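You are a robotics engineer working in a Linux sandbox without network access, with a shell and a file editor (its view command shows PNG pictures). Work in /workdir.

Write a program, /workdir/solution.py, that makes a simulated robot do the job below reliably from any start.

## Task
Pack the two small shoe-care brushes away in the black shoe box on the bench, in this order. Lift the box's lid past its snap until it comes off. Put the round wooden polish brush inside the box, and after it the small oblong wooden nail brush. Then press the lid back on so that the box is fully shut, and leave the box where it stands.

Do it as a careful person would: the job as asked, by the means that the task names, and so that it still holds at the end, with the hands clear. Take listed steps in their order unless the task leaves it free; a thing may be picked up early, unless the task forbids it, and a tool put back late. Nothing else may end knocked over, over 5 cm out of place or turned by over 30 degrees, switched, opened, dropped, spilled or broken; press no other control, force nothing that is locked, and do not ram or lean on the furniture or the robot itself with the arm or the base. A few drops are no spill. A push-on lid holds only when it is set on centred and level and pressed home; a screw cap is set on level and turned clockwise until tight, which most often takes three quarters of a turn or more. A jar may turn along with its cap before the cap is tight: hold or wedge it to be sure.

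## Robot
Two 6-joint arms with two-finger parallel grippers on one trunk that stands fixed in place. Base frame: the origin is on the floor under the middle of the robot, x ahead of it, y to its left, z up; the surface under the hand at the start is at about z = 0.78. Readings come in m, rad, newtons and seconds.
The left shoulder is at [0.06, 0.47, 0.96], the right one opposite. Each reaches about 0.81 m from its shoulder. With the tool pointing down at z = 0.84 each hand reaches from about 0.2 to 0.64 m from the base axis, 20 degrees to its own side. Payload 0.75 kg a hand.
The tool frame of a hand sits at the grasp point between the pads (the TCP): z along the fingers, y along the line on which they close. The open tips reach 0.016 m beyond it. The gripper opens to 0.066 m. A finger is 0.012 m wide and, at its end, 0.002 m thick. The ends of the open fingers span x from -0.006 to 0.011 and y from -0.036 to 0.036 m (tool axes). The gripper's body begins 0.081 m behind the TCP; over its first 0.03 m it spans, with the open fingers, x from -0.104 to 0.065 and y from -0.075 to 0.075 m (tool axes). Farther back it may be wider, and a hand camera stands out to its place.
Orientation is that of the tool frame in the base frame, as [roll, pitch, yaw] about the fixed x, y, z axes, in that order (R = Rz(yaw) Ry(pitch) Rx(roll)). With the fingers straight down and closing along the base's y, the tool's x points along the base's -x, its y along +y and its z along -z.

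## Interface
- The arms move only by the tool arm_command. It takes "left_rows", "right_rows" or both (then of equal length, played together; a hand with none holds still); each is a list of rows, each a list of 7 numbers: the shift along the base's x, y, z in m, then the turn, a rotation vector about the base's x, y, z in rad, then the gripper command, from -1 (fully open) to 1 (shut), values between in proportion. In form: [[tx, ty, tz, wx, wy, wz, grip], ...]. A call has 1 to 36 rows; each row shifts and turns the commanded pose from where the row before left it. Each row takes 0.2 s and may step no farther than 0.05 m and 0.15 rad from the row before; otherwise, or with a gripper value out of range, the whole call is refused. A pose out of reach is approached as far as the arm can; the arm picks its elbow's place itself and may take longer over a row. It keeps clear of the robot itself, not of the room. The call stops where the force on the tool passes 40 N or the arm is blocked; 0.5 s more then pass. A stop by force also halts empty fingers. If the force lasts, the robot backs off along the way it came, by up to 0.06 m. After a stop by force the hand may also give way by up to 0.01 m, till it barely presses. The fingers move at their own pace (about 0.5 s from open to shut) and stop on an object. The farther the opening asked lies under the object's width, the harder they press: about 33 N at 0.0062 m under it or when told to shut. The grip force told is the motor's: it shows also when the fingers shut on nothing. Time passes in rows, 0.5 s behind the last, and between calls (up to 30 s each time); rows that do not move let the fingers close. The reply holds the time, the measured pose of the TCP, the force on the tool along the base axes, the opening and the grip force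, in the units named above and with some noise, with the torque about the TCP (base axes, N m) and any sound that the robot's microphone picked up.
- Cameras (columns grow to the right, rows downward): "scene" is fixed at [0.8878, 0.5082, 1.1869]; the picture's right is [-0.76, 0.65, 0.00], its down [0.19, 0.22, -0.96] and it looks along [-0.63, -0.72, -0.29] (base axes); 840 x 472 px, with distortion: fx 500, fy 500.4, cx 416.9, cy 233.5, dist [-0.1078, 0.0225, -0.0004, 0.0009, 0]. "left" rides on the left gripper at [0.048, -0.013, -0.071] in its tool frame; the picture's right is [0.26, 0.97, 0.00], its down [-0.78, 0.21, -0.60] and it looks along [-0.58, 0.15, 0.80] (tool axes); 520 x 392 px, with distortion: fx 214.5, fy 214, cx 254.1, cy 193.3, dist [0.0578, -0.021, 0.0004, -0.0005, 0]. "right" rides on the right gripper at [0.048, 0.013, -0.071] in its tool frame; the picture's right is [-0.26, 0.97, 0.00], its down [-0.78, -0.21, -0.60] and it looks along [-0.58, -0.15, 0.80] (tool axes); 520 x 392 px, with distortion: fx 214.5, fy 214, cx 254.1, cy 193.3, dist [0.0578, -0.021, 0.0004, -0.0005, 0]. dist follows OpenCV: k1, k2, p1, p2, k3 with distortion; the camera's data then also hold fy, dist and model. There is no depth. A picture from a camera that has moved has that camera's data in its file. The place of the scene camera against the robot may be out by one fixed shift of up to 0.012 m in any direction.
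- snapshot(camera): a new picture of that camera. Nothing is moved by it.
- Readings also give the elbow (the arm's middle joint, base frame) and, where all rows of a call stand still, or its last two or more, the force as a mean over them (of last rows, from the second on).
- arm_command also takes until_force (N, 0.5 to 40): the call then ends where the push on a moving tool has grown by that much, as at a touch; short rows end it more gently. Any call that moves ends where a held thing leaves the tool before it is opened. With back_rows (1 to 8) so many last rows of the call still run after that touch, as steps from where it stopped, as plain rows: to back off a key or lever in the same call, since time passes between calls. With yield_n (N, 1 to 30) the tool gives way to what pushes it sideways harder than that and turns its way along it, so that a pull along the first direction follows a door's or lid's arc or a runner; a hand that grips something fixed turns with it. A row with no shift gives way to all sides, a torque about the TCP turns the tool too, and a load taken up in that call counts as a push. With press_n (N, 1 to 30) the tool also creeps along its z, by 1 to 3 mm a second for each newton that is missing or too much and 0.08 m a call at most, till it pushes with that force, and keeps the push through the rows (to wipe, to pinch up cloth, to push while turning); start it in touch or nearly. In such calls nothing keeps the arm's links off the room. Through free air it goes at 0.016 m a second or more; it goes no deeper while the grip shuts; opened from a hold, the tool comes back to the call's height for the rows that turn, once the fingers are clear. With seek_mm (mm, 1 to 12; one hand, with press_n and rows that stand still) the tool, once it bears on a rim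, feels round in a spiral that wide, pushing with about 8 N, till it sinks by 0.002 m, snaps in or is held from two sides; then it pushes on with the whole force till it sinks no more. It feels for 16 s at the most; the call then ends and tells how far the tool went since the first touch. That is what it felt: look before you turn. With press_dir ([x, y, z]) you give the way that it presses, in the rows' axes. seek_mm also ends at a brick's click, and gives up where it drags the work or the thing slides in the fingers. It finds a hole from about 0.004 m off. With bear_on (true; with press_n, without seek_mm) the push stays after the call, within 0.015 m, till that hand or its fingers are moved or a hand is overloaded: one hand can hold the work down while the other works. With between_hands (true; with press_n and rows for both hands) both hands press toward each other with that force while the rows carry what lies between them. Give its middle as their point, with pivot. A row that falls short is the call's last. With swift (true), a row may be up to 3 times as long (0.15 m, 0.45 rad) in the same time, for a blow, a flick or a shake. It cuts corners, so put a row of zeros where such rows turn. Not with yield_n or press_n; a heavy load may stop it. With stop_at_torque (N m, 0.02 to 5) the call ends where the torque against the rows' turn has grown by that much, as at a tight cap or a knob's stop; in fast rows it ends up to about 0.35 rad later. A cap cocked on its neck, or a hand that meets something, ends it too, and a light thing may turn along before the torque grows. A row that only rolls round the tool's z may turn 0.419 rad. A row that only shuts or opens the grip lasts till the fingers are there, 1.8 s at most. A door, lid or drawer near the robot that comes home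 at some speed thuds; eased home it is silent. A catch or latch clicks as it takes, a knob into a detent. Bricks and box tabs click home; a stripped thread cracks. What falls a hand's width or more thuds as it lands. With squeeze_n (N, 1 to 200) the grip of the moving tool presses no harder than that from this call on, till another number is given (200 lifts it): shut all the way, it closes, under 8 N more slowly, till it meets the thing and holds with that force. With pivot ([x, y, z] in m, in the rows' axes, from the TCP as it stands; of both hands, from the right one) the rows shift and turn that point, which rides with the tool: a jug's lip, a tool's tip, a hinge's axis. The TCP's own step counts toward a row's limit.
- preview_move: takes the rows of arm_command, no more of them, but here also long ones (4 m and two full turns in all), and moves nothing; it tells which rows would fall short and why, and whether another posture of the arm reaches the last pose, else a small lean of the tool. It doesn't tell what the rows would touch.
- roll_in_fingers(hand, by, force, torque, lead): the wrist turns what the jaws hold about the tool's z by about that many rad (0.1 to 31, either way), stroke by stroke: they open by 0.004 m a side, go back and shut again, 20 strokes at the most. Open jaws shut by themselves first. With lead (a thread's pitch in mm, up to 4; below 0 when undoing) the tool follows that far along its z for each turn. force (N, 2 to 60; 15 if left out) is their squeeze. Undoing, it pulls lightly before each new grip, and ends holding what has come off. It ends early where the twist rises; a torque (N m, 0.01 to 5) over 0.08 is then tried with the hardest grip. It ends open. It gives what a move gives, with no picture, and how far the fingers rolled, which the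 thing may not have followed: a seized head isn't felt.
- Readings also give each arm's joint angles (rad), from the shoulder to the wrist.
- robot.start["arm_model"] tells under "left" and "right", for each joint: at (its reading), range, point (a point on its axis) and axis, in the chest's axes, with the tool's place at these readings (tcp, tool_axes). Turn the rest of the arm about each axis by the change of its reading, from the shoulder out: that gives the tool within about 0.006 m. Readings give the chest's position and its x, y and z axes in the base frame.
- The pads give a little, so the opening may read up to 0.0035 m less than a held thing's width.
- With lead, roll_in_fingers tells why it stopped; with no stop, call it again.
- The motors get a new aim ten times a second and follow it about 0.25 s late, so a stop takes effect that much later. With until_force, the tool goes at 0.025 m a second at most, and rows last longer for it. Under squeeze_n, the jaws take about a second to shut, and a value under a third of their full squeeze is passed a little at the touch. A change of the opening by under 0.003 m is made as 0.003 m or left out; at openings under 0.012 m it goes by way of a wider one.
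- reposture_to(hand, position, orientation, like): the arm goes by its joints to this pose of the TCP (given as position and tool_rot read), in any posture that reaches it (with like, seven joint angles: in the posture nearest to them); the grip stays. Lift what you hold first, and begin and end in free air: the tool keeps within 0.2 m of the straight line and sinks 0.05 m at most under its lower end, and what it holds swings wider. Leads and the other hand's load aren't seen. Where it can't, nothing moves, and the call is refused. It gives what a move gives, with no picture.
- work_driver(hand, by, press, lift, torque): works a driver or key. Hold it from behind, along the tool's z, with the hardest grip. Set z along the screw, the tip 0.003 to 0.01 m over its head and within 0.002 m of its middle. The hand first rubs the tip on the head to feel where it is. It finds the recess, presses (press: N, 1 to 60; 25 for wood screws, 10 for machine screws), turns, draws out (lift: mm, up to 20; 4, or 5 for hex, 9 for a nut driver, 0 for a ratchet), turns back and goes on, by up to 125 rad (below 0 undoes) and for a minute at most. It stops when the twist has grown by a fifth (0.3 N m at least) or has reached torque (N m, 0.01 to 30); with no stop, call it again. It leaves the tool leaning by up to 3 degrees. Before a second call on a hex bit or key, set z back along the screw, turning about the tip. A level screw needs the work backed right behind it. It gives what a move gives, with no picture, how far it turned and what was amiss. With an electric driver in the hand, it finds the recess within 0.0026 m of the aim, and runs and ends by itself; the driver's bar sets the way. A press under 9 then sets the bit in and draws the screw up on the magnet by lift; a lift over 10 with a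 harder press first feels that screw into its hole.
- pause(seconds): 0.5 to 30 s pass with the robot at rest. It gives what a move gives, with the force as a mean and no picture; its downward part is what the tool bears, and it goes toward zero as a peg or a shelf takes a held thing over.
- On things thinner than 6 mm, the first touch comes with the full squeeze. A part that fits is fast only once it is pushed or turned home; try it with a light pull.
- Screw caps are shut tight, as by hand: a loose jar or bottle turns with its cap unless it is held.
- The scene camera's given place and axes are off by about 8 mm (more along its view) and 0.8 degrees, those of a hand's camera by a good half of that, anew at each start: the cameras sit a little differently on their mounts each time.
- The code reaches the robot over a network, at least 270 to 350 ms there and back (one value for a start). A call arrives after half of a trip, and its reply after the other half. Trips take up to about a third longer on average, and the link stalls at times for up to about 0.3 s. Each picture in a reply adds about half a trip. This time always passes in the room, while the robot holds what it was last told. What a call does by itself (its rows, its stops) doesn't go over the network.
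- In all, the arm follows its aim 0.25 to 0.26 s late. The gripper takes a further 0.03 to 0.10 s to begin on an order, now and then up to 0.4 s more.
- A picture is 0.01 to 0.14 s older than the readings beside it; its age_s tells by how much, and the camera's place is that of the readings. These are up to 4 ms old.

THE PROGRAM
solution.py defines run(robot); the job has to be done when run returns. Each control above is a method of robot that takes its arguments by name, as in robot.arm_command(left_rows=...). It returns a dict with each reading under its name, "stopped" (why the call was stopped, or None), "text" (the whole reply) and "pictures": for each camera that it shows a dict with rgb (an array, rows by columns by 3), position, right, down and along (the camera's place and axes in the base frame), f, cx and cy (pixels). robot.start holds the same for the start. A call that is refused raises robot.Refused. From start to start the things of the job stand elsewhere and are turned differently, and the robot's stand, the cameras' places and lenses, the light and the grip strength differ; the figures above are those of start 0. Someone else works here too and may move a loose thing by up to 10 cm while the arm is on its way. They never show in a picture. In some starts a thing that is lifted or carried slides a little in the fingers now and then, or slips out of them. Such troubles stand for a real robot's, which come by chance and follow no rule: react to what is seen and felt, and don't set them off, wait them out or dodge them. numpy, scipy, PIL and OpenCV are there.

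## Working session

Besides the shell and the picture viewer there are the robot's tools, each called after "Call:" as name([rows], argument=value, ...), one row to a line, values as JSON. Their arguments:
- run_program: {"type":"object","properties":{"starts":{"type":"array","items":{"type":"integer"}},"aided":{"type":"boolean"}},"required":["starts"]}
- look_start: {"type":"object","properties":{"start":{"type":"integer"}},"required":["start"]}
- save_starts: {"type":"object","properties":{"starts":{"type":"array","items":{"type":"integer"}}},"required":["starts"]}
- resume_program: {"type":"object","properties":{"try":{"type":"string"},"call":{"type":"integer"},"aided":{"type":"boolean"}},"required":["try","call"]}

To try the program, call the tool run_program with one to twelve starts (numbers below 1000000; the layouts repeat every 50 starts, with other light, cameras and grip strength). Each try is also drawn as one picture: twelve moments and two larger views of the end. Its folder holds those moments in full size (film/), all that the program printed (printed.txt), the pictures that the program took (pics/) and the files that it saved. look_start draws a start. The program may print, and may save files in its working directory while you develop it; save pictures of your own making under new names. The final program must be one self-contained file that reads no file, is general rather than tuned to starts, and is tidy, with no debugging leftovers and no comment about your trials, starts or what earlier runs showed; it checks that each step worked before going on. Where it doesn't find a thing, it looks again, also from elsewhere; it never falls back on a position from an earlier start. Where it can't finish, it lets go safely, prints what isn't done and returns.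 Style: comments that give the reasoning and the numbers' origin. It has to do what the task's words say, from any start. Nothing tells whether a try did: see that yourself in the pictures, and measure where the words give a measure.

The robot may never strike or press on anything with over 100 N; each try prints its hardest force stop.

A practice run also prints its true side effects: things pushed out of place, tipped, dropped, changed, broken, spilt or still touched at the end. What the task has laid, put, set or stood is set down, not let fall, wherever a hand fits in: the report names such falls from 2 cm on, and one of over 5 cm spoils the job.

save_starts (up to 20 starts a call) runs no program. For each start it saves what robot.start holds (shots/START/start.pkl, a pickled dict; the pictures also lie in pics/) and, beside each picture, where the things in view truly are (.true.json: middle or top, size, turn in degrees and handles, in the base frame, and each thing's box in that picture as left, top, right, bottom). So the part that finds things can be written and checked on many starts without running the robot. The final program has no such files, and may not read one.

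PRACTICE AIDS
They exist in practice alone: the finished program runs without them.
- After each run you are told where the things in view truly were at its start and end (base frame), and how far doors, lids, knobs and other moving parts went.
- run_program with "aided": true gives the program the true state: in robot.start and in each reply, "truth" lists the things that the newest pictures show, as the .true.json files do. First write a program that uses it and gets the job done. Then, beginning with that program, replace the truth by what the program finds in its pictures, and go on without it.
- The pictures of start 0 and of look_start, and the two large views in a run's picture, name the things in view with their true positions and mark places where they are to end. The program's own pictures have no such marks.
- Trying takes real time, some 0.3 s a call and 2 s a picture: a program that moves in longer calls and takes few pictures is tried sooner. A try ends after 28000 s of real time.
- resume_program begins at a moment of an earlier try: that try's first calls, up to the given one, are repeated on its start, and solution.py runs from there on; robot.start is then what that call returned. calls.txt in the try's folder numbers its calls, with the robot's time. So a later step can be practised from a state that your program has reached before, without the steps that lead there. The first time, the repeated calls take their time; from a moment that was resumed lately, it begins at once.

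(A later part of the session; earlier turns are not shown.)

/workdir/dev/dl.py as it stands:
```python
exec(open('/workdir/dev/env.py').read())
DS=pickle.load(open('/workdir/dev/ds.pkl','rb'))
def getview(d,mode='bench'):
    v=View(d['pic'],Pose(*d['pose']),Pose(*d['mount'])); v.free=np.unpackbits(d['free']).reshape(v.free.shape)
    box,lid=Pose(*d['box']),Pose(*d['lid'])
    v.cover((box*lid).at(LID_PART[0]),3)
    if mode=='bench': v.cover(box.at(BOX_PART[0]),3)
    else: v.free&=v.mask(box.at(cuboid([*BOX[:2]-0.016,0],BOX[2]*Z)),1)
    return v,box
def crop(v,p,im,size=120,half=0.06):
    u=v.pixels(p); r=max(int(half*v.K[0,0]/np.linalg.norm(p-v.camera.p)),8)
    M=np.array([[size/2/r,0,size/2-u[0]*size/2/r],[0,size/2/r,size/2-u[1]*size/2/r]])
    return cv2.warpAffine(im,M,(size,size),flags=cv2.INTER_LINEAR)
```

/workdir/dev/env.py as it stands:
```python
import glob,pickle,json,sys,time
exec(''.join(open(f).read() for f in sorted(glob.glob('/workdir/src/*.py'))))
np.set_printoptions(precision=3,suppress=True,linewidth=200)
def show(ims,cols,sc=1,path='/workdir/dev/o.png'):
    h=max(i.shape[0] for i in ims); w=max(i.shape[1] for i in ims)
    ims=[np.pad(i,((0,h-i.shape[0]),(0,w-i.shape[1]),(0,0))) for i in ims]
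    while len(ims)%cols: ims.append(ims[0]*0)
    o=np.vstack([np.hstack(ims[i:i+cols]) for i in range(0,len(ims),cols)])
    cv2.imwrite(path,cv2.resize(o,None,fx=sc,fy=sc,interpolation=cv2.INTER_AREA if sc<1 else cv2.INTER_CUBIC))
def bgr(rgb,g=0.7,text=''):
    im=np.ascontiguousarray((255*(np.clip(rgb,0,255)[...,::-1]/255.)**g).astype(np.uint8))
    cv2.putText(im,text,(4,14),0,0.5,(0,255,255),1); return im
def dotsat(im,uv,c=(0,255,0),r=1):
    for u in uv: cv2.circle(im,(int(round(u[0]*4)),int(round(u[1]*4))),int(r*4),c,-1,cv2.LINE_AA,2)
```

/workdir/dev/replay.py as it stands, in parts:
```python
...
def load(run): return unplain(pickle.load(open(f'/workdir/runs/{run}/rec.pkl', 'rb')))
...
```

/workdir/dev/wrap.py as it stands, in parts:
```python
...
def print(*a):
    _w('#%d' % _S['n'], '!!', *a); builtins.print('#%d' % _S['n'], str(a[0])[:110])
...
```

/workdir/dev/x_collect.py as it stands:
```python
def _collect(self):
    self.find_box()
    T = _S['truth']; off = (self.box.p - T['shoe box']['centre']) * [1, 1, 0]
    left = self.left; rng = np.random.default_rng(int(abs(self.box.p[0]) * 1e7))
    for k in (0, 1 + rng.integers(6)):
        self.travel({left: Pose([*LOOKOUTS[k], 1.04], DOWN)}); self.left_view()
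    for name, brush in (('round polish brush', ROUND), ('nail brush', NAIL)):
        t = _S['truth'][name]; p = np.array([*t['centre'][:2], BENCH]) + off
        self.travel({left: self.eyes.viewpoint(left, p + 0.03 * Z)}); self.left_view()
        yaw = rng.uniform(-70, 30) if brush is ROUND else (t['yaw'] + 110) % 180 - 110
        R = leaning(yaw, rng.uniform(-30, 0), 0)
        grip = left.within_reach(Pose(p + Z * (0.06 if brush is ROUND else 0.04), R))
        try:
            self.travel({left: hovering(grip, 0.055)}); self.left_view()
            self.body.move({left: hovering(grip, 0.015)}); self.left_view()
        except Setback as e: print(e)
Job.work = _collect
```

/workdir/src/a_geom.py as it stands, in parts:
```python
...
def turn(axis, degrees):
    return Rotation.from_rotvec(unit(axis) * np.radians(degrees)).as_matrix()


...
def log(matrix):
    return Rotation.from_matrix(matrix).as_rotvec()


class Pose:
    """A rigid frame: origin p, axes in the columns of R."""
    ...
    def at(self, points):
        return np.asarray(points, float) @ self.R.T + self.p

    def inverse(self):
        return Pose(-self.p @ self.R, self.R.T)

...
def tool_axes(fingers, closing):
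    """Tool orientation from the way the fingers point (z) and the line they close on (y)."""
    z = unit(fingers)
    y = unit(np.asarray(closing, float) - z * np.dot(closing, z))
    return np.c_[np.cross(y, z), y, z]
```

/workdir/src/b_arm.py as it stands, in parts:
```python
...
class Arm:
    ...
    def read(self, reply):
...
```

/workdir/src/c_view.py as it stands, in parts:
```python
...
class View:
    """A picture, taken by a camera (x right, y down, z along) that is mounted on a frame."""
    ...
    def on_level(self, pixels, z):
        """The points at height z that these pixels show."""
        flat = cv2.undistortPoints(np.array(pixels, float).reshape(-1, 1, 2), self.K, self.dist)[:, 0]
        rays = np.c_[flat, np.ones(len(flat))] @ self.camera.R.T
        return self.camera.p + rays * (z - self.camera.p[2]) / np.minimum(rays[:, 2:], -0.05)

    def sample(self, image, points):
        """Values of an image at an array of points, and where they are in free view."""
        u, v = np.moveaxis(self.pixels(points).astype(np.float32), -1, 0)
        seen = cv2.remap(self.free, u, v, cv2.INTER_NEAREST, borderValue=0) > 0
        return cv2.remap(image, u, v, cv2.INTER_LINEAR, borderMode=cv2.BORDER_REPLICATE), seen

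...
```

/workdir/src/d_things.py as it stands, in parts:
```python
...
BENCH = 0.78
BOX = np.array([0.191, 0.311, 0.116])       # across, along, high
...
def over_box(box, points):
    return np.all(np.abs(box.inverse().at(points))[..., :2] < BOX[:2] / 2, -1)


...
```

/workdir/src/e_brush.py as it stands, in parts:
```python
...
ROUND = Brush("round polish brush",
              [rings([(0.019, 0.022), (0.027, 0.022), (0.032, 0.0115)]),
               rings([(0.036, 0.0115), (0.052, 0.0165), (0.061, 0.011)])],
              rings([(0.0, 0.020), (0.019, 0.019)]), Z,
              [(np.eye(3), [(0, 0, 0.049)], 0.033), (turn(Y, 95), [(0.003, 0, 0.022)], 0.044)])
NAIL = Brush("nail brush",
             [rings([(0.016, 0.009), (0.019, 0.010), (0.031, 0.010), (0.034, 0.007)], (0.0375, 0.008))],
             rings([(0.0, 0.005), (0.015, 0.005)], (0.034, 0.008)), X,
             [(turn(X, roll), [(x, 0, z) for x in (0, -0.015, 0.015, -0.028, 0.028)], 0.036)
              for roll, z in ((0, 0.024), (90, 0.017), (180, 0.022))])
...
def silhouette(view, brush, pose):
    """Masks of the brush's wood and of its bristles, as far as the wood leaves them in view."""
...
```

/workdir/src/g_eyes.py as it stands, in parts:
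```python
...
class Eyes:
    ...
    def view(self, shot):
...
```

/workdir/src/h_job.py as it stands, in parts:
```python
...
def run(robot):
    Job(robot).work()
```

View /workdir/dev/o.png

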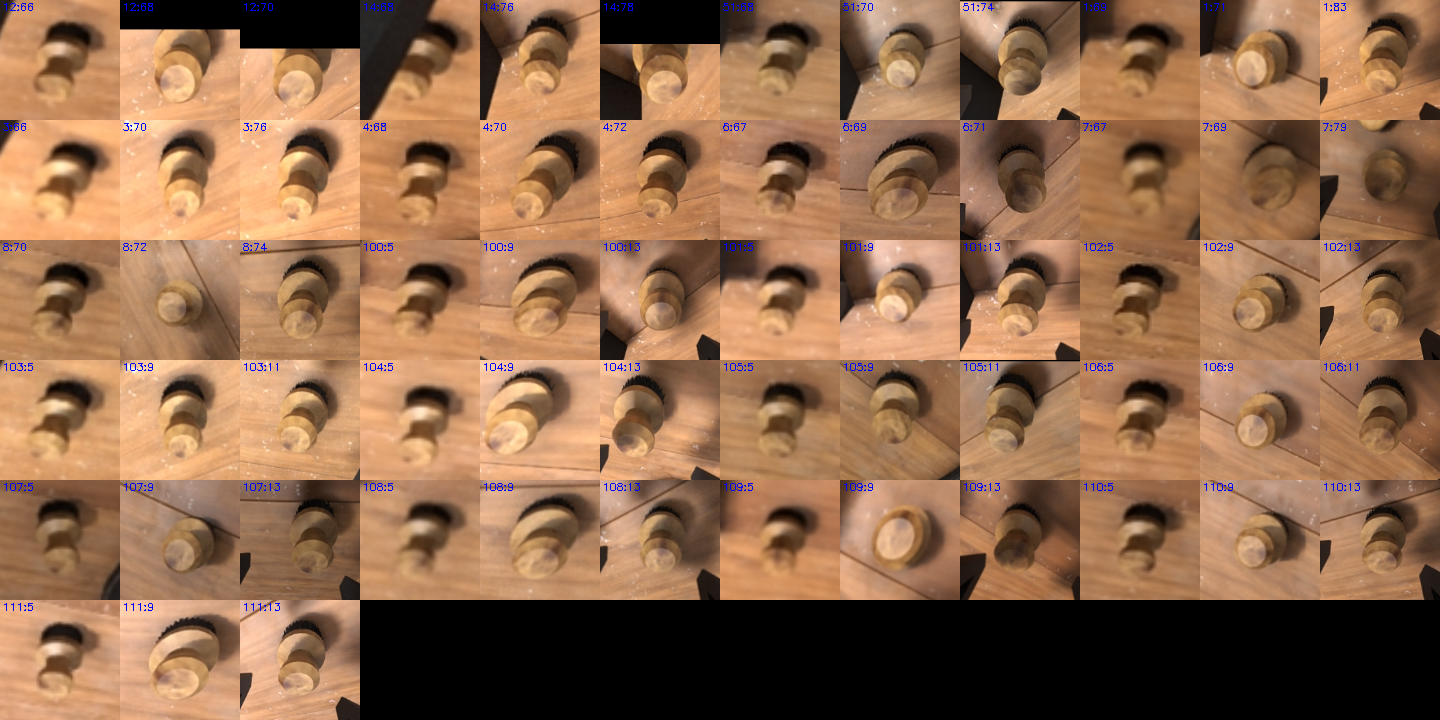

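```bash
cd /workdir
cat > dev/nb.py <<'E'
GRAIN = 0.002      # m a pixel in a close-up

def close_up(view, spot, half):
    """What a camera at the same place would see if aimed at the spot: GRAIN m a pixel there, `half` pixels each way."""
    camera = Pose(view.camera.p, tool_axes(spot - view.camera.p, view.camera.R[:, 1]))
    f = np.linalg.norm(spot - camera.p) / GRAIN
    v, u = np.mgrid[-half:half + 1, -half:half + 1] / f
    rgb, seen = view.sample(view.rgb, camera.at(np.dstack([u, v, np.ones_like(u)])))
    close = View(dict(rgb=rgb, f=f, cx=half, cy=half), camera)
    close.free = seen.astype(np.uint8)
    return close

def slopes(image):
    return cv2.Sobel(image, cv2.CV_32F, 1, 0) / 8 + 1j * cv2.Sobel(image, cv2.CV_32F, 0, 1) / 8

PAR = dict(lum=0.03, hue=0.012, yel=0.06, dark=0.45, w=np.array([1.0, 0.5, 0.5, 0.3]))

def cues(view, sign):
    red, green, blue = np.moveaxis(view.rgb, -1, 0)
    brown = (red - blue > 10 + 0.12 * red) & (red + 4 > green) & (green > blue) & (view.free > 0)
    if brown.sum() < 300: return None
    light = np.log(red + green + 20)
    level = np.median(light[brown])
    hue = np.where(brown, view.hue, np.median(view.hue[brown]))
    off = sign * (hue - np.median(hue[brown]))
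    wood = np.where(brown, np.clip(off / PAR['yel'], 0, 1) * np.clip(2 - off / 0.2, 0, 1), -1)
    dark = np.clip((level - light - PAR['dark']) / 0.3, -1, 1)
    a, b = slopes(light) / PAR['lum'], slopes(hue.astype(np.float32)) / PAR['hue']
    edge = (a * a + b * b) / (np.abs(a) ** 2 + np.abs(b) ** 2 + 1)
    return (np.dstack([edge.real, edge.imag, wood, dark, np.abs(wood)]) * view.free[..., None]).astype(np.float32)

def template(view, brush, pose):
    wood, bristles = (cv2.GaussianBlur(m.astype(np.float32), (0, 0), 0.8) for m in silhouette(view, brush, pose))
    own = wood + bristles
    ring = cv2.dilate(own, np.ones((9, 9))) - cv2.dilate(own, np.ones((3, 3)))
    x, y, w, h = cv2.boundingRect((ring > 0).astype(np.uint8))
    wood, bristles, ring = (m[y:y + h, x:x + w] for m in (wood, bristles, ring))
    a, b = slopes(wood + bristles), slopes(bristles)
    edge = np.where(np.abs(a) > np.abs(b), a, b)
    edge = edge * edge / np.sum(np.abs(edge) ** 2)
    return np.dstack([edge.real, edge.imag, wood / wood.sum(), bristles / (bristles.sum() + 0.1 * wood.sum()), -ring / ring.sum()]).astype(np.float32), x, y

def match(view, cue, brush, rest, spot, yaw, reach):
    pose = Pose([*spot[:2], BENCH], turn(Z, yaw)) * rest.pose
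    T, x, y = template(view, brush, pose)
    h, w = T.shape[:2]
    P = np.pad(cue, ((reach, reach), (reach, reach), (0, 0)))[y:y + h + 2 * reach, x:x + w + 2 * reach]
    W = PAR['w'][[0, 0, 1, 2, 3]].astype(np.float32)
    TW = T * W
    S = cv2.matchTemplate(P[..., :3].copy(), TW[..., :3].copy(), cv2.TM_CCORR) + cv2.matchTemplate(P[..., 3:].copy(), TW[..., 3:].copy(), cv2.TM_CCORR)
    _, best, _, (u, v) = cv2.minMaxLoc(S)
    terms = (P[v:v + h, u:u + w] * T).sum((0, 1))
    middle = pose.at(brush.middle)
    spot = view.on_level(view.pixels(middle) + [u - reach, v - reach], middle[2])[0]
    return best, spot, yaw, np.r_[terms[0] + terms[1], terms[2:]]

def detect(view, sign, allowed):
    pixels = np.mgrid[20:520:48, 28:392:48].reshape(2, -1).T
    spots = view.on_level(pixels, BENCH + 0.02)
    near = cv2.dilate(view.free, np.ones((31, 31)))
    rough = []
    for pixel, spot in zip(pixels, spots):
        d = np.linalg.norm(spot - view.camera.p)
        if not (near[pixel[1], pixel[0]] and allowed(spot, 0.04) and d < 0.6): continue
        reach = int(d * 26 / view.K[0, 0] / GRAIN)
        close = close_up(view, spot, 36 + reach); cue = cues(close, sign)
        if cue is None: continue
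        for brush in (ROUND, NAIL):
            for k, rest in enumerate(brush.rests[:PAR.get('rests', 9)]):
                yaws = [0] if brush is ROUND and k == 0 else range(0, 360 if k == 1 else 180, 20)
                rough.append((*max((match(close, cue, brush, rest, spot, yaw, reach) for yaw in yaws), key=lambda m: m[0]), brush, k))
    out = []
    for best, spot, yaw, terms, brush, k in sorted(rough, key=lambda m: -m[0])[:16]:
        if any(b is brush and kk == k and np.linalg.norm((s - spot)[:2]) < 0.012 for _, s, _, _, b, kk in out): continue
        for step in (8, 3):
            close = close_up(view, spot, 44); cue = cues(close, sign)
            if cue is None: break
            best, spot, yaw, terms = max((match(close, cue, brush, brush.rests[k], spot, yaw + d, 6) for d in (0, -step, step)), key=lambda m: m[0])
        if allowed(spot, 0): out.append((best, spot, yaw, terms, brush, k))
    return sorted(out, key=lambda m: -m[0])
E
cat > dev/nbe.py <<'E'
exec(open('/workdir/dev/dl.py').read()); exec(open('/workdir/dev/nb.py').read())
cv2.setNumThreads(1)
import multiprocessing as mp
def inbox_view(d):
    v,box=getview(d); return any(t['inbox'] for t in d['truth'].values()) and over_box(box,v.on_level([[290,130]],BENCH+.03)[0])
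def one(i):
    d=DS[i]; mode='box' if inbox_view(d) else 'bench'; v,box=getview(d,mode); t0=time.time()
    if mode=='box': F=detect(v,-1,lambda p,m:np.all(np.abs(box.inverse().at(p))[:2]<BOX[:2]/2+m))
    else: F=detect(v,1,lambda p,m:0.22-m<p[0]<0.8+m and -0.3-m<p[1]<0.55+m)
    rows=[]
    for s,spot,yaw,terms,b,k in F:
        key='R' if b is ROUND else 'N'; ds={kk:np.linalg.norm((t['p']-spot)[:2]) for kk,t in d['truth'].items()}
        kk=min(ds,key=ds.get) if ds else None
        pose=Pose([*spot[:2],BENCH],turn(Z,yaw))*b.rests[k].pose
        lab='T' if ds.get(key,1)<0.02 and (k==0)==(d['truth'][key]['tilt']<30) else 'O' if kk and ds[kk]<0.05 else 'F'
        rows.append(dict(i=i,mode=mode,s=s,spot=spot,yaw=yaw,terms=terms,key=key,k=k,lab=lab,err=ds.get(key,1),dist=np.linalg.norm(spot-v.camera.p),vis=v.sample(v.brown,pose.at(b.points)[None])[1].mean()))
    want=[]
    for key,t in d['truth'].items():
        b=ROUND if key=='R' else NAIL
        if t['inbox']!=(mode=='box'): continue
        pose=Pose([*t['p'][:2],BENCH],turn(Z,t['yaw']))
        want.append(dict(i=i,mode=mode,key=key,vis=v.sample(v.brown,pose.at(b.points)[None])[1].mean(),dist=np.linalg.norm(t['p']-v.camera.p)))
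    return rows,want,time.time()-t0
if __name__=='__main__':
    exec(sys.argv[2] if len(sys.argv)>2 else '')
    with mp.Pool(2) as p: R=p.map(one,range(0,len(DS),int(sys.argv[1])),4)
    pickle.dump(R,open('/tmp/nb.pkl','wb')); print('time',np.mean([r[2] for r in R]))
E
cat > dev/nbs.py <<'E'
import pickle,numpy as np,sys
np.set_printoptions(precision=2,suppress=True,linewidth=200)
R=pickle.load(open('/tmp/nb.pkl','rb'))
for mode in ('bench','box'):
  for key in 'RN':
    T=[];miss=[];conf=[];TT=[]
    for rows,want,_ in R:
        for w in want:
            if w['mode']==mode and w['key']==key and w['vis']>.75 and w['dist']<.55:
                t=[r for r in rows if r['lab']=='T' and r['key']==key]
                if not t: miss.append(w['i']); continue
                T.append((t[0]['s'],w['i'])); TT.append(t[0]['terms'])
                if any(r['lab']=='O' and r['s']>t[0]['s'] and np.linalg.norm((r['spot']-t[0]['spot'])[:2])<.04 for r in rows): conf.append(w['i'])
    F=sorted([(r['s'],r['i'],r['k']) for rows,_,_ in R for r in rows if r['mode']==mode and r['key']==key and r['lab']=='F'],reverse=True)
    T.sort()
    print(mode,key,'n',len(T),'median %.2f'%np.median([t[0] for t in T]) if T else '','miss',miss[:12],'conf',conf[:12])
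    print('  low ',' '.join('%.2f:%d'%t for t in T[:8])); print('  false',' '.join('%.2f:%d/%d'%t for t in F[:8]))
    if TT: print('  terms 5%',np.percentile(TT,5,axis=0),'50%',np.percentile(TT,50,axis=0))
E
export OMP_NUM_THREADS=1 OPENBLAS_NUM_THREADS=1; time python3 dev/nbe.py 3 && python3 dev/nbs.py
```

```text
time 7.919764526685079
bench R n 46 median 1.07 miss [] conf []
  low  0.68:219 0.79:3 0.92:120 0.94:231 0.94:234 0.96:30 0.97:309 0.99:87
  false 1.09:201/1 1.08:264/1 1.08:210/1 1.08:54/1 1.07:54/1 1.07:201/1 1.06:201/1 1.05:183/1
  terms 5% [ 0.47  0.38  0.12 -0.26] 50% [ 0.57  0.57  0.47 -0.09]
bench N n 41 median 1.21 miss [57, 183] conf [318]
  low  0.93:276 0.98:99 0.99:45 1.00:117 1.01:318 1.04:261 1.09:108 1.09:105
  false 1.15:201/2 1.15:201/2 1.13:210/2 1.12:201/2 1.12:210/2 1.12:201/2 1.12:201/2 1.10:57/2
  terms 5% [ 0.67  0.33 -0.04 -0.2 ] 50% [ 0.81  0.93  0.   -0.05]
box R n 10 median 1.12 miss [] conf []
  low  0.96:159 1.03:141 1.05:171 1.07:246 1.10:177 1.14:198 1.16:96 1.16:78
  false 1.06:78/1 1.00:96/1 0.99:177/1 0.95:141/1 0.92:246/1 0.90:78/1 0.89:141/1 0.89:246/1
  terms 5% [ 0.54  0.75  0.02 -0.26] 50% [ 0.64  0.89  0.24 -0.13]
box N n 4 median 0.77 miss [96, 141, 171] conf []
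  low  0.75:198 0.75:78 0.79:246 0.79:159
  false 0.95:78/2 0.87:33/2 0.87:177/2 0.86:33/2 0.83:141/2 0.82:177/2 0.81:177/1 0.80:246/2
  terms 5% [ 0.63  0.16 -0.1  -0.2 ] 50% [ 0.67  0.26  0.   -0.06]
real	8m7.786s
user	15m45.263s
sys	0m0.778s
```

```bash
cd /workdir && cat > dev/nbv.py <<'E'
exec(open('/workdir/dev/dl.py').read()); exec(open('/workdir/dev/nb.py').read())
R=pickle.load(open('/tmp/nb.pkl','rb')); rows=[r for x in R for r in x[0]]
sel=sorted([r for r in rows if eval(sys.argv[1])],key=lambda r:-r['s']*(1 if len(sys.argv)<4 else -1))
seen=set(); ims=[]
for r in sel:
    if (r['i'],r['key']) in seen: continue
    seen.add((r['i'],r['key']))
    v,box=getview(DS[r['i']],r['mode']); c=close_up(v,r['spot'],44); b=ROUND if r['key']=='R' else NAIL
    im=cv2.resize(bgr(c.rgb*(.6+.4*c.free[...,None]),.8),None,fx=1.5,fy=1.5)
    for m,col in zip(silhouette(c,b,Pose([*r['spot'][:2],BENCH],turn(Z,r['yaw']))*b.rests[r['k']].pose),((0,255,0),(255,0,255))):
        cv2.drawContours(im,cv2.findContours(cv2.resize(m,None,fx=1.5,fy=1.5),0,1)[0],-1,col,1)
    cv2.putText(im,'%d %s%d %.2f'%(r['i'],r['key'],r['k'],r['s']),(2,10),0,.38,(255,255,0)); cv2.putText(im,' '.join('%.0f'%(100*t) for t in r['terms']),(2,128),0,.38,(255,255,0))
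    ims.append(im)
    if len(ims)==int(sys.argv[2]): break
show(ims,11)
E
python3 dev/nbv.py "r['lab']=='F'" 44
```

```text
(no output)
```

View /workdir/dev/o.png

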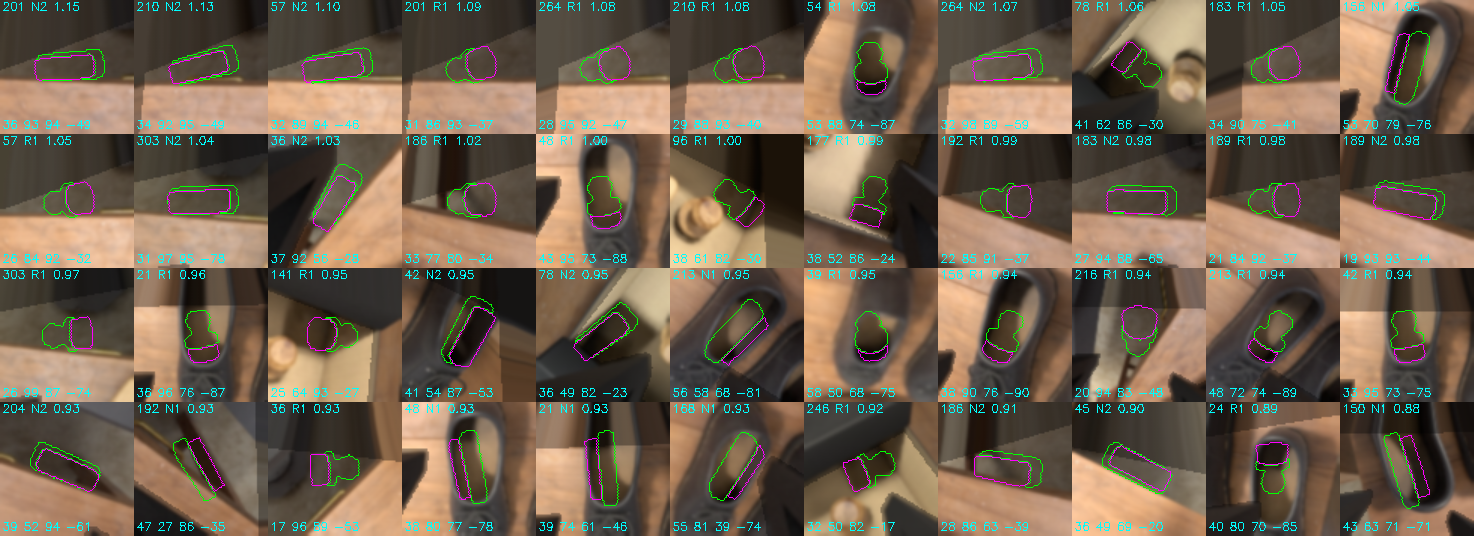

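```bash
cd /workdir && cat > /tmp/a.py <<'E'
exec(open('/workdir/dev/nbe.py').read().split("def one")[0])
ims=[]
for i,d in enumerate(DS):
    if not inbox_view(d): continue
    v,box=getview(d,'box')
    for key,t in d['truth'].items():
        if not t['inbox'] or not v.sample(v.brown,t['p'][None,None])[1][0,0]: continue
        if key=='R' and i%2: continue
        c=close_up(v,t['p'],44); im=bgr(c.rgb*(.6+.4*c.free[...,None]),.9,str(i))
        h=cv2.cvtColor((np.clip((c.hue-np.median(c.hue[c.free>0]))/.3+.5,0,1)*255).astype(np.uint8),cv2.COLOR_GRAY2BGR)
        sat=1-c.rgb[...,2]/(c.rgb[...,0]+1); s=cv2.cvtColor((np.clip((sat-np.median(sat[c.free>0]))/.4+.5,0,1)*255).astype(np.uint8),cv2.COLOR_GRAY2BGR)
        ims.append(np.hstack([im,h,s]))
print(len(ims)); show(ims[:36],4,1.4)
E
python3 /tmp/a.py
```

```text
32
```

View /workdir/dev/o.png

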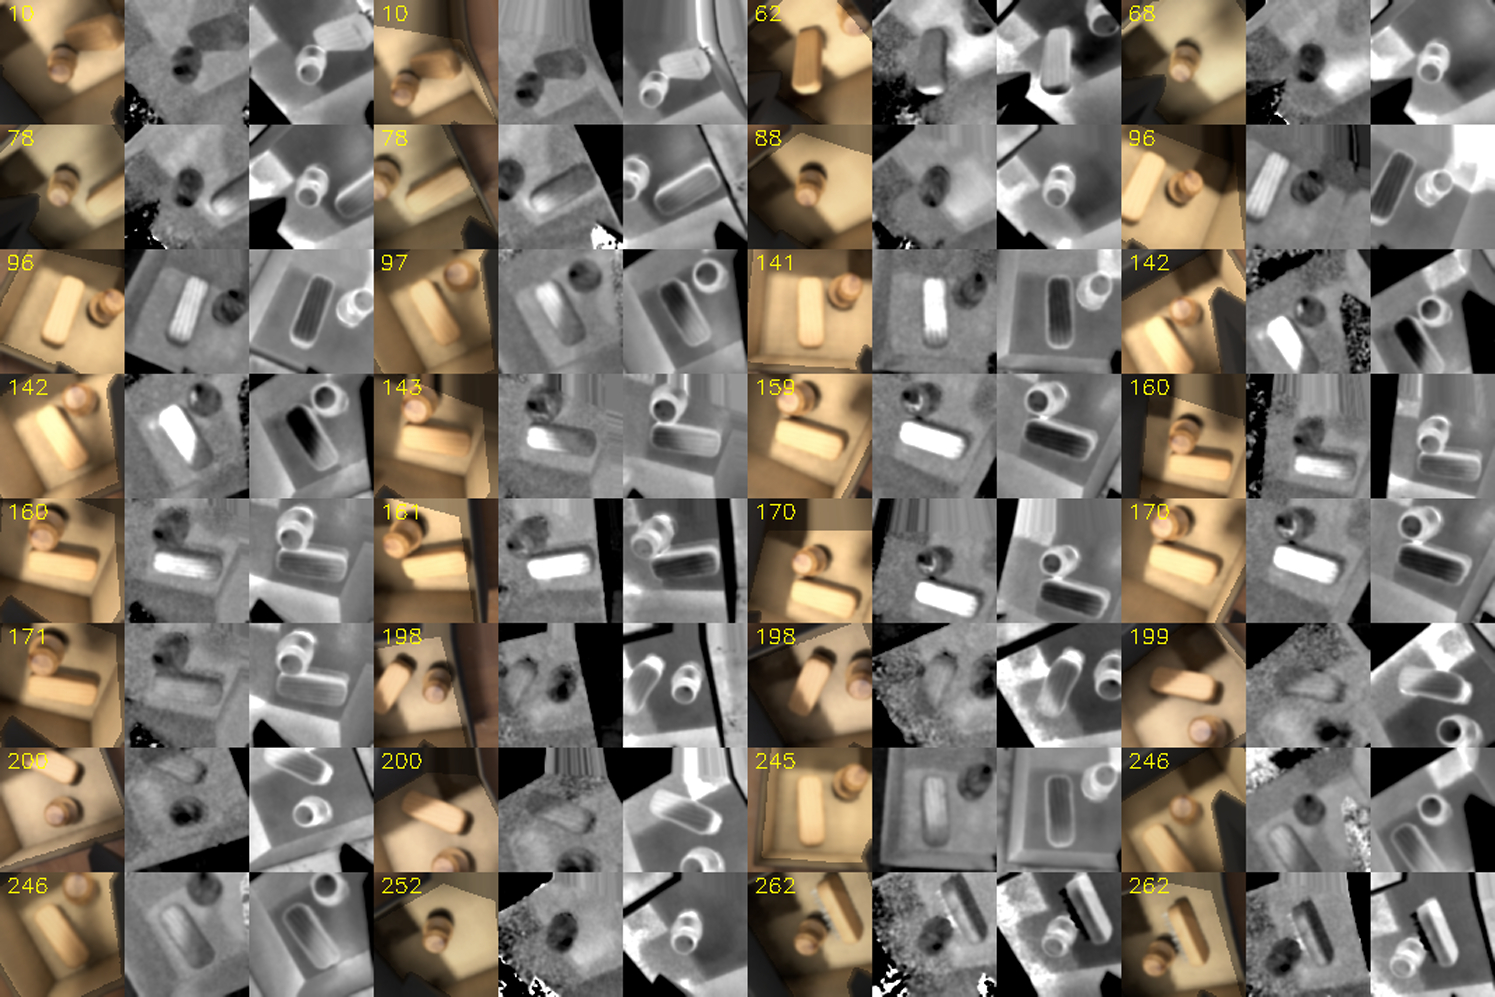

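```bash
cd /workdir && cat > dev/nb.py <<'E'
GRAIN = 0.002      # m a pixel in a close-up

def close_up(view, spot, half):
    """What a camera at the same place would see if aimed at the spot: GRAIN m a pixel there, `half` pixels each way."""
    camera = Pose(view.camera.p, tool_axes(spot - view.camera.p, view.camera.R[:, 1]))
    f = np.linalg.norm(spot - camera.p) / GRAIN
    v, u = np.mgrid[-half:half + 1, -half:half + 1] / f
    rgb, seen = view.sample(view.rgb, camera.at(np.dstack([u, v, np.ones_like(u)])))
    close = View(dict(rgb=rgb, f=f, cx=half, cy=half), camera)
    close.free = seen.astype(np.uint8)
    return close

def slopes(image):
    return cv2.Sobel(image, cv2.CV_32F, 1, 0) / 8 + 1j * cv2.Sobel(image, cv2.CV_32F, 0, 1) / 8

PAR = dict(lum=0.02, hue=0.008, sat=0.008, bp=0.0, w=np.array([1.0, 0.4, 0.15, 0.2, 0.4]))
# terms: edge, foreign in wood, tint contrast, bristles, foreign in ring

def cues(view, sign):
    red, green, blue = np.moveaxis(view.rgb, -1, 0)
    light = np.log(red + green + 20)
    brown = np.clip((red - blue - 6) / (0.15 * red + 8) - 0.6, 0, 1)
    ground = (brown == 1) & (view.free > 0)
    if ground.sum() < 300: return None
    hue, sat = view.hue, 1 - blue / (red + 5)
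    off = sign * (hue - np.median(hue[ground]))
    dark = np.clip((np.median(light[ground]) - light - 0.45) / 0.6, 0, 1)
    foreign = np.maximum(1 - brown, np.clip(np.abs(off) / 0.1 - 2.5, 0, 1) * (red < 245))
    tint = np.clip(off / 0.06, 0, 1) * (1 - foreign)
    S = [slopes(c - PAR['bp'] * cv2.GaussianBlur(c, (0, 0), 3)) * k for c, k in ((light, 1 / PAR['lum']), (hue, brown / PAR['hue']), (sat, 1 / PAR['sat']))]
    edge = sum(a * a for a in S) / (sum(np.abs(a) ** 2 for a in S) + 1)
    return (np.dstack([edge.real, edge.imag, foreign, tint, 2 * np.maximum(dark, foreign) - 1]) * view.free[..., None]).astype(np.float32)

def match(view, cue, brush, rest, spot, yaw, reach):
    pose = Pose([*spot[:2], BENCH], turn(Z, yaw)) * rest.pose
    wood, bristles = silhouette(view, brush, pose)
    x, y, w, h = cv2.boundingRect(wood | bristles)
    x, y, w, h = max(x - 5, 0), max(y - 5, 0), w + 10, h + 10
    wood, bristles = (cv2.GaussianBlur(m[y:y + h, x:x + w].astype(np.float32), (0, 0), 0.8) for m in (wood, bristles))
    h, w = wood.shape
    own = wood + bristles
    ring = cv2.dilate(own, np.ones((9, 9))) - cv2.dilate(own, np.ones((3, 3)))
    a, b = slopes(own), slopes(bristles)
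    edge = np.where(np.abs(a) > np.abs(b), a, b) ** 2
    edge /= np.abs(edge).sum()
    bristles /= bristles.sum() + 0.1 * wood.sum(); wood /= wood.sum(); ring /= ring.sum()
    W = PAR['w']
    T = np.dstack([W[0] * edge.real, W[0] * edge.imag, -W[1] * wood - W[4] * ring, W[2] * (wood - ring), W[3] * (bristles - bristles.sum() * wood)]).astype(np.float32)
    x0, y0 = max(x - reach, 0), max(y - reach, 0)
    P = cue[y0:y + h + reach, x0:x + w + reach]
    S = cv2.matchTemplate(P[..., :3].copy(), T[..., :3].copy(), cv2.TM_CCORR) + cv2.matchTemplate(P[..., 3:].copy(), T[..., 3:].copy(), cv2.TM_CCORR)
    _, best, _, (u, v) = cv2.minMaxLoc(S)
    P = np.moveaxis(P[v:v + h, u:u + w], -1, 0)
    terms = np.array([(P[0] * edge.real + P[1] * edge.imag).sum(), -(P[2] * wood).sum(), (P[3] * (wood - ring)).sum(), (P[4] * (bristles - bristles.sum() * wood)).sum(), -(P[2] * ring).sum()])
    middle = pose.at(brush.middle)
    spot = view.on_level(view.pixels(middle) + [u + x0 - x, v + y0 - y], middle[2])[0]
    return best, spot, yaw, terms, brush, [r is rest for r in brush.rests].index(True)

def best_match(view, sign, spot, ways, reach):
    close = close_up(view, spot, 33 + reach); cue = cues(close, sign)
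    if cue is None: return (-1, spot, 0, np.zeros(5), ROUND, 0)
    return max((match(close, cue, brush, brush.rests[k], spot, yaw, reach) for brush, k, yaw in ways), key=lambda m: m[0] - 0.05 * (m[5] > 0))

WAYS = [(brush, k, yaw) for brush in (ROUND, NAIL) for k in range(len(brush.rests)) for yaw in ([0] if brush is ROUND and k == 0 else range(0, 360 if k == 1 else 180, 20))]

def detect(view, sign, allowed):
    pixels = np.mgrid[20:520:48, 28:392:48].reshape(2, -1).T
    spots = view.on_level(pixels, BENCH + 0.02)
    near = cv2.dilate(view.free & (view.brown > 0.5), np.ones((21, 21)))
    rough = []
    for pixel, spot in zip(pixels, spots):
        d = np.linalg.norm(spot - view.camera.p)
        if near[pixel[1], pixel[0]] and allowed(spot, 0.04) and d < 0.6:
            rough.append(best_match(view, sign, spot, [w for w in WAYS if w[1] == 0], int(d * 26 / view.K[0, 0] / GRAIN)))
    out, tried = [], []
    for best, spot, *_ in sorted(rough, key=lambda m: -m[0]):
        if len(tried) == 5: break
        if any(np.linalg.norm((s - spot)[:2]) < 0.03 for s in tried): continue
        tried.append(spot)
        m = best_match(view, sign, spot, WAYS, 10)
        for step in (8, 3):
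            m = best_match(view, sign, m[1], [(m[4], m[5], m[2] + d) for d in (0, -step, step)], 4)
        if allowed(m[1], 0): out.append(m)
    return sorted(out, key=lambda m: -m[0])
E
export OMP_NUM_THREADS=1 OPENBLAS_NUM_THREADS=1; time python3 dev/nbe.py 3 && python3 dev/nbs.py; python3 dev/nbv.py "r['lab']=='F'" 33
```

```text
time 1.9296721696853638
bench R n 46 median 0.83 miss [] conf []
  low  0.55:219 0.65:3 0.68:30 0.71:309 0.71:231 0.72:234 0.73:87 0.77:321
  false 0.65:243/1 0.61:129/1 0.56:60/1 0.52:42/1 0.50:294/1 0.50:294/1 0.48:219/0 0.48:30/1
  terms 5% [ 0.51 -0.03  0.19  0.17 -0.07] 50% [ 0.62 -0.    0.5   0.66 -0.  ]
bench N n 38 median 0.94 miss [69, 99, 183, 276, 318] conf []
  low  0.72:261 0.80:93 0.82:72 0.82:309 0.84:357 0.85:195 0.85:9 0.86:180
  false 0.65:156/1 0.62:123/1 0.62:162/2 0.62:144/2 0.59:90/2 0.58:93/1 0.57:93/1 0.57:195/0
  terms 5% [ 0.73 -0.07  0.74  0.   -0.22] 50% [ 0.81 -0.    0.89  0.   -0.01]
box R n 10 median 0.87 miss [] conf []
  low  0.81:159 0.82:177 0.84:198 0.86:171 0.87:141 0.87:78 0.90:246 0.92:96
  false 0.62:159/0 0.33:252/0
  terms 5% [ 0.66 -0.09  0.52  0.04 -0.09] 50% [ 0.74 -0.    0.69  0.46 -0.02]
box N n 5 median 0.81 miss [96, 198] conf []
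  low  0.69:171 0.70:78 0.81:159 0.83:246 0.83:141
  false 0.57:141/0 0.55:33/1 0.48:33/0 0.46:135/0 0.45:198/0 0.43:96/0 0.41:159/0 0.41:177/0
  terms 5% [ 0.68 -0.01 -0.03  0.   -0.13] 50% [ 0.8  -0.    0.04  0.06 -0.01]
real	1m59.671s
user	3m52.055s
sys	0m0.517s
```

View /workdir/dev/o.png

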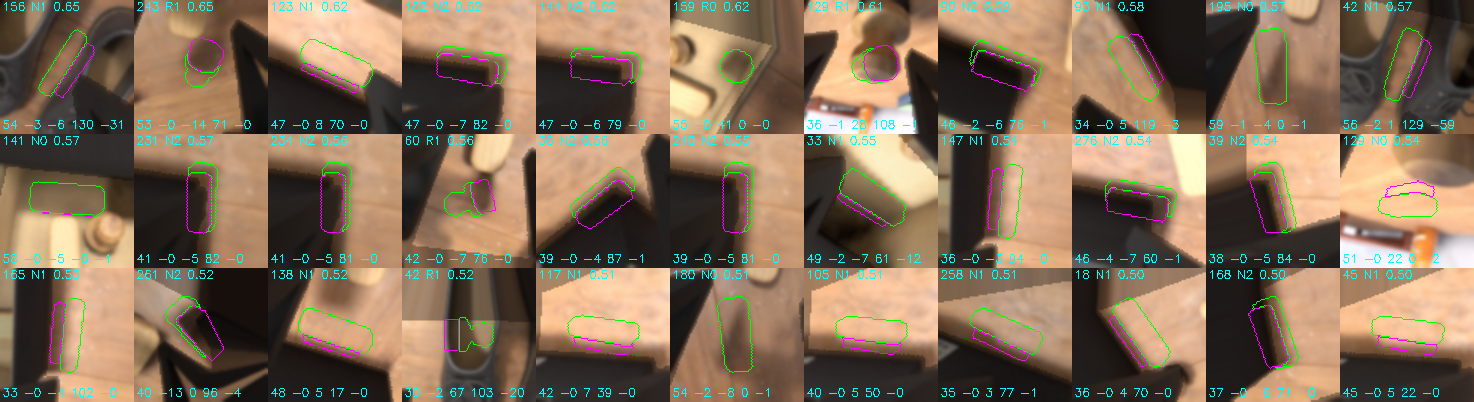

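```bash
cd /workdir && export OMP_NUM_THREADS=1 OPENBLAS_NUM_THREADS=1; python3 dev/nbv.py "r['lab']=='O' and r['s']>.6" 22; cp dev/o.png /tmp/o1.png; python3 dev/nbe.py 3 "PAR.update(bp=0.8,lum=.012,hue=.005,sat=.005,w=np.array([1.0, 0.4, 0.35, 0.15, 0.4]))" && python3 dev/nbs.py
```

```text
time 2.1173620502154034
bench R n 45 median 0.91 miss [309] conf []
  low  0.65:219 0.69:30 0.76:3 0.76:108 0.78:129 0.79:120 0.80:234 0.81:231
  false 0.54:21/1 0.53:129/1 0.52:54/0 0.52:42/1 0.43:30/1 0.42:312/0 0.41:342/1 0.41:30/1
  terms 5% [ 0.52 -0.02  0.19  0.12 -0.07] 50% [ 0.64 -0.    0.51  0.67 -0.  ]
bench N n 40 median 1.11 miss [69, 183, 276] conf [357]
  low  0.80:318 0.87:261 0.93:357 0.95:93 0.97:72 0.99:9 1.00:309 1.02:108
  false 0.67:297/1 0.67:168/1 0.60:9/1 0.60:48/1 0.59:129/0 0.59:90/1 0.57:309/0 0.57:48/1
  terms 5% [ 0.71 -0.13  0.74  0.   -0.22] 50% [ 0.82 -0.    0.87  0.   -0.01]
box R n 10 median 1.01 miss [] conf []
  low  0.86:159 0.96:78 0.97:141 0.98:198 1.00:135 1.01:177 1.01:96 1.01:171
  false 0.45:159/0 0.27:33/1
  terms 5% [ 0.67 -0.08  0.53  0.04 -0.1 ] 50% [ 0.72 -0.    0.7   0.43 -0.03]
box N n 3 median 0.85 miss [96, 159, 171, 198] conf []
  low  0.76:78 0.85:141 0.93:246
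  false 0.45:246/0 0.43:96/2 0.43:159/2 0.37:177/0 0.36:177/2 0.32:33/0 0.31:177/0 0.30:33/0
  terms 5% [ 0.77 -0.01 -0.04  0.   -0.15] 50% [ 0.85 -0.    0.15  0.   -0.03]
```

View /tmp/o1.png

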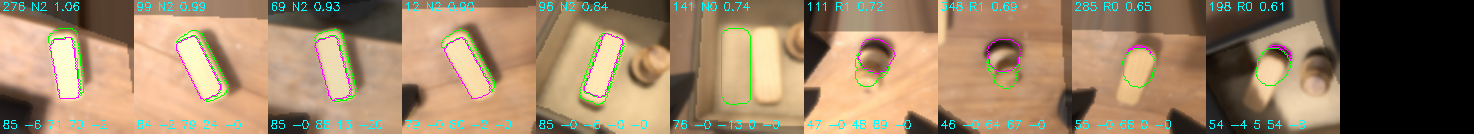

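```bash
cd /workdir && export OMP_NUM_THREADS=1 OPENBLAS_NUM_THREADS=1; python3 dev/nbv.py "r['i'] in (96,159,171,198,309,357) and r['s']>.5" 22; cp dev/o.png /tmp/o1.png
sed -i 's/PAR = dict(.*/PAR = dict(bp=0.8,lum=.012,hue=.005,sat=.005,w=np.array([1.0, 0.4, 0.35, 0.15, 0.4]))/; s/m\[0\] - 0.05 \* (m\[5\] > 0)/m[0] - 0.15 * (m[5] > 0)/' dev/nb.py; python3 dev/nbe.py 1 && python3 dev/nbs.py
```

```text
time 2.4026447212463635
bench R n 143 median 0.91 miss [263, 277, 298, 299, 309] conf []
  low  0.51:110 0.56:28 0.62:29 0.65:219 0.65:176 0.65:278 0.69:286 0.69:30
  false 0.69:176/1 0.64:251/1 0.59:251/1 0.52:54/0 0.44:328/0 0.43:30/0 0.42:312/0 0.39:145/0
  terms 5% [ 0.51 -0.03  0.19  0.   -0.06] 50% [ 0.62 -0.    0.5   0.69 -0.  ]
bench N n 123 median 1.11 miss [26, 183, 271, 276] conf []
  low  0.49:188 0.75:178 0.87:261 0.91:244 0.93:73 0.94:77 0.94:277 0.94:140
  false 0.70:157/1 0.67:168/1 0.63:145/0 0.63:163/0 0.63:163/0 0.62:155/0 0.60:166/0 0.60:145/0
  terms 5% [ 0.67 -0.05  0.71  0.   -0.22] 50% [ 0.81 -0.    0.88  0.   -0.01]
box R n 25 median 1.01 miss [] conf []
  low  0.83:143 0.86:159 0.87:170 0.95:142 0.96:78 0.97:141 0.98:198 0.98:245
  false 0.46:170/0 0.45:159/0 0.43:31/1 0.39:5/0 0.32:68/0 0.16:33/0
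  terms 5% [ 0.66 -0.08  0.5   0.   -0.12] 50% [ 0.72 -0.    0.71  0.4  -0.02]
box N n 15 median 0.82 miss [10, 62, 198, 262] conf []
  low  0.69:171 0.70:161 0.71:160 0.76:78 0.79:199 0.80:200 0.81:96 0.82:159
  false 0.55:143/0 0.54:97/0 0.49:142/0 0.45:246/0 0.40:245/0 0.38:159/0 0.37:177/0 0.36:199/0
  terms 5% [ 0.65 -0.03 -0.04  0.   -0.18] 50% [ 0.8  -0.    0.09  0.   -0.  ]
```

View /tmp/o1.png

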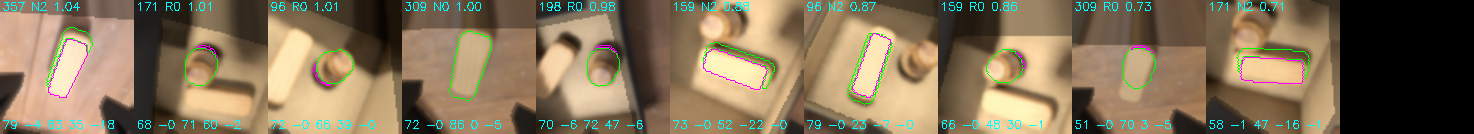

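```bash
cd /workdir && cat > dev/nbw.py <<'E'
exec(open('/workdir/dev/dl.py').read()); exec(open('/workdir/dev/nb.py').read())
R=pickle.load(open('/tmp/nb.pkl','rb')); ims=[]
for a in sys.argv[1:]:
    i=int(a); rows,want,_=R[i]; d=DS[i]; v,box=getview(d,want[0]['mode']); im=bgr(v.rgb*(.7+.3*v.free[...,None]),.8,'%d %s:%d'%(i,d['run'],d['n']))
    for r in rows:
        if r['s']<.45: continue
        b=ROUND if r['key']=='R' else NAIL
        for m,col in zip(silhouette(v,b,Pose([*r['spot'][:2],BENCH],turn(Z,r['yaw']))*b.rests[r['k']].pose),((0,255,0),(255,0,255))): cv2.drawContours(im,cv2.findContours(m.copy(),0,1)[0],-1,col,1)
        cv2.putText(im,'%s%d %.2f'%(r['key'],r['k'],r['s']),tuple(np.clip(v.pixels(r['spot']),15,440).astype(int).tolist()),0,.55,(255,255,0))
    for t in d['truth'].values(): dotsat(im,[v.pixels(t['p'])],(0,0,255),3)
    ims.append(im[:300,60:460])
show(ims,5,.78)
E
python3 dev/nbw.py 263 277 298 299 309 110 28 29 176 251 26 183 271 276 188 10 62 198 262 157
```

```text
Traceback (most recent call last):
  File "/workdir/dev/nbw.py", line 4, in <module>
    i=int(a); rows,want,_=R[i]; d=DS[i]; v,box=getview(d,want[0]['mode']); im=bgr(v.rgb*(.7+.3*v.free[...,None]),.8,'%d %s:%d'%(i,d['run'],d['n']))
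                                                         ~~~~^^^
IndexError: list index out of range
```

View /workdir/dev/o.png

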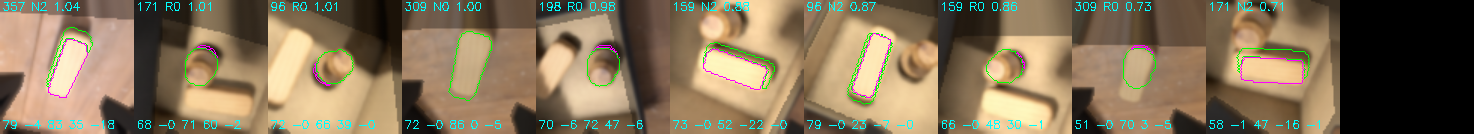

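```bash
cd /workdir && sed -i "s/want\[0\]\['mode'\]/(want or rows)[0]['mode']/" dev/nbw.py && python3 dev/nbw.py 263 277 298 299 309 110 28 29 176 251 26 183 271 276 188 10 62 198 262 157
```

```text
(no output)
```

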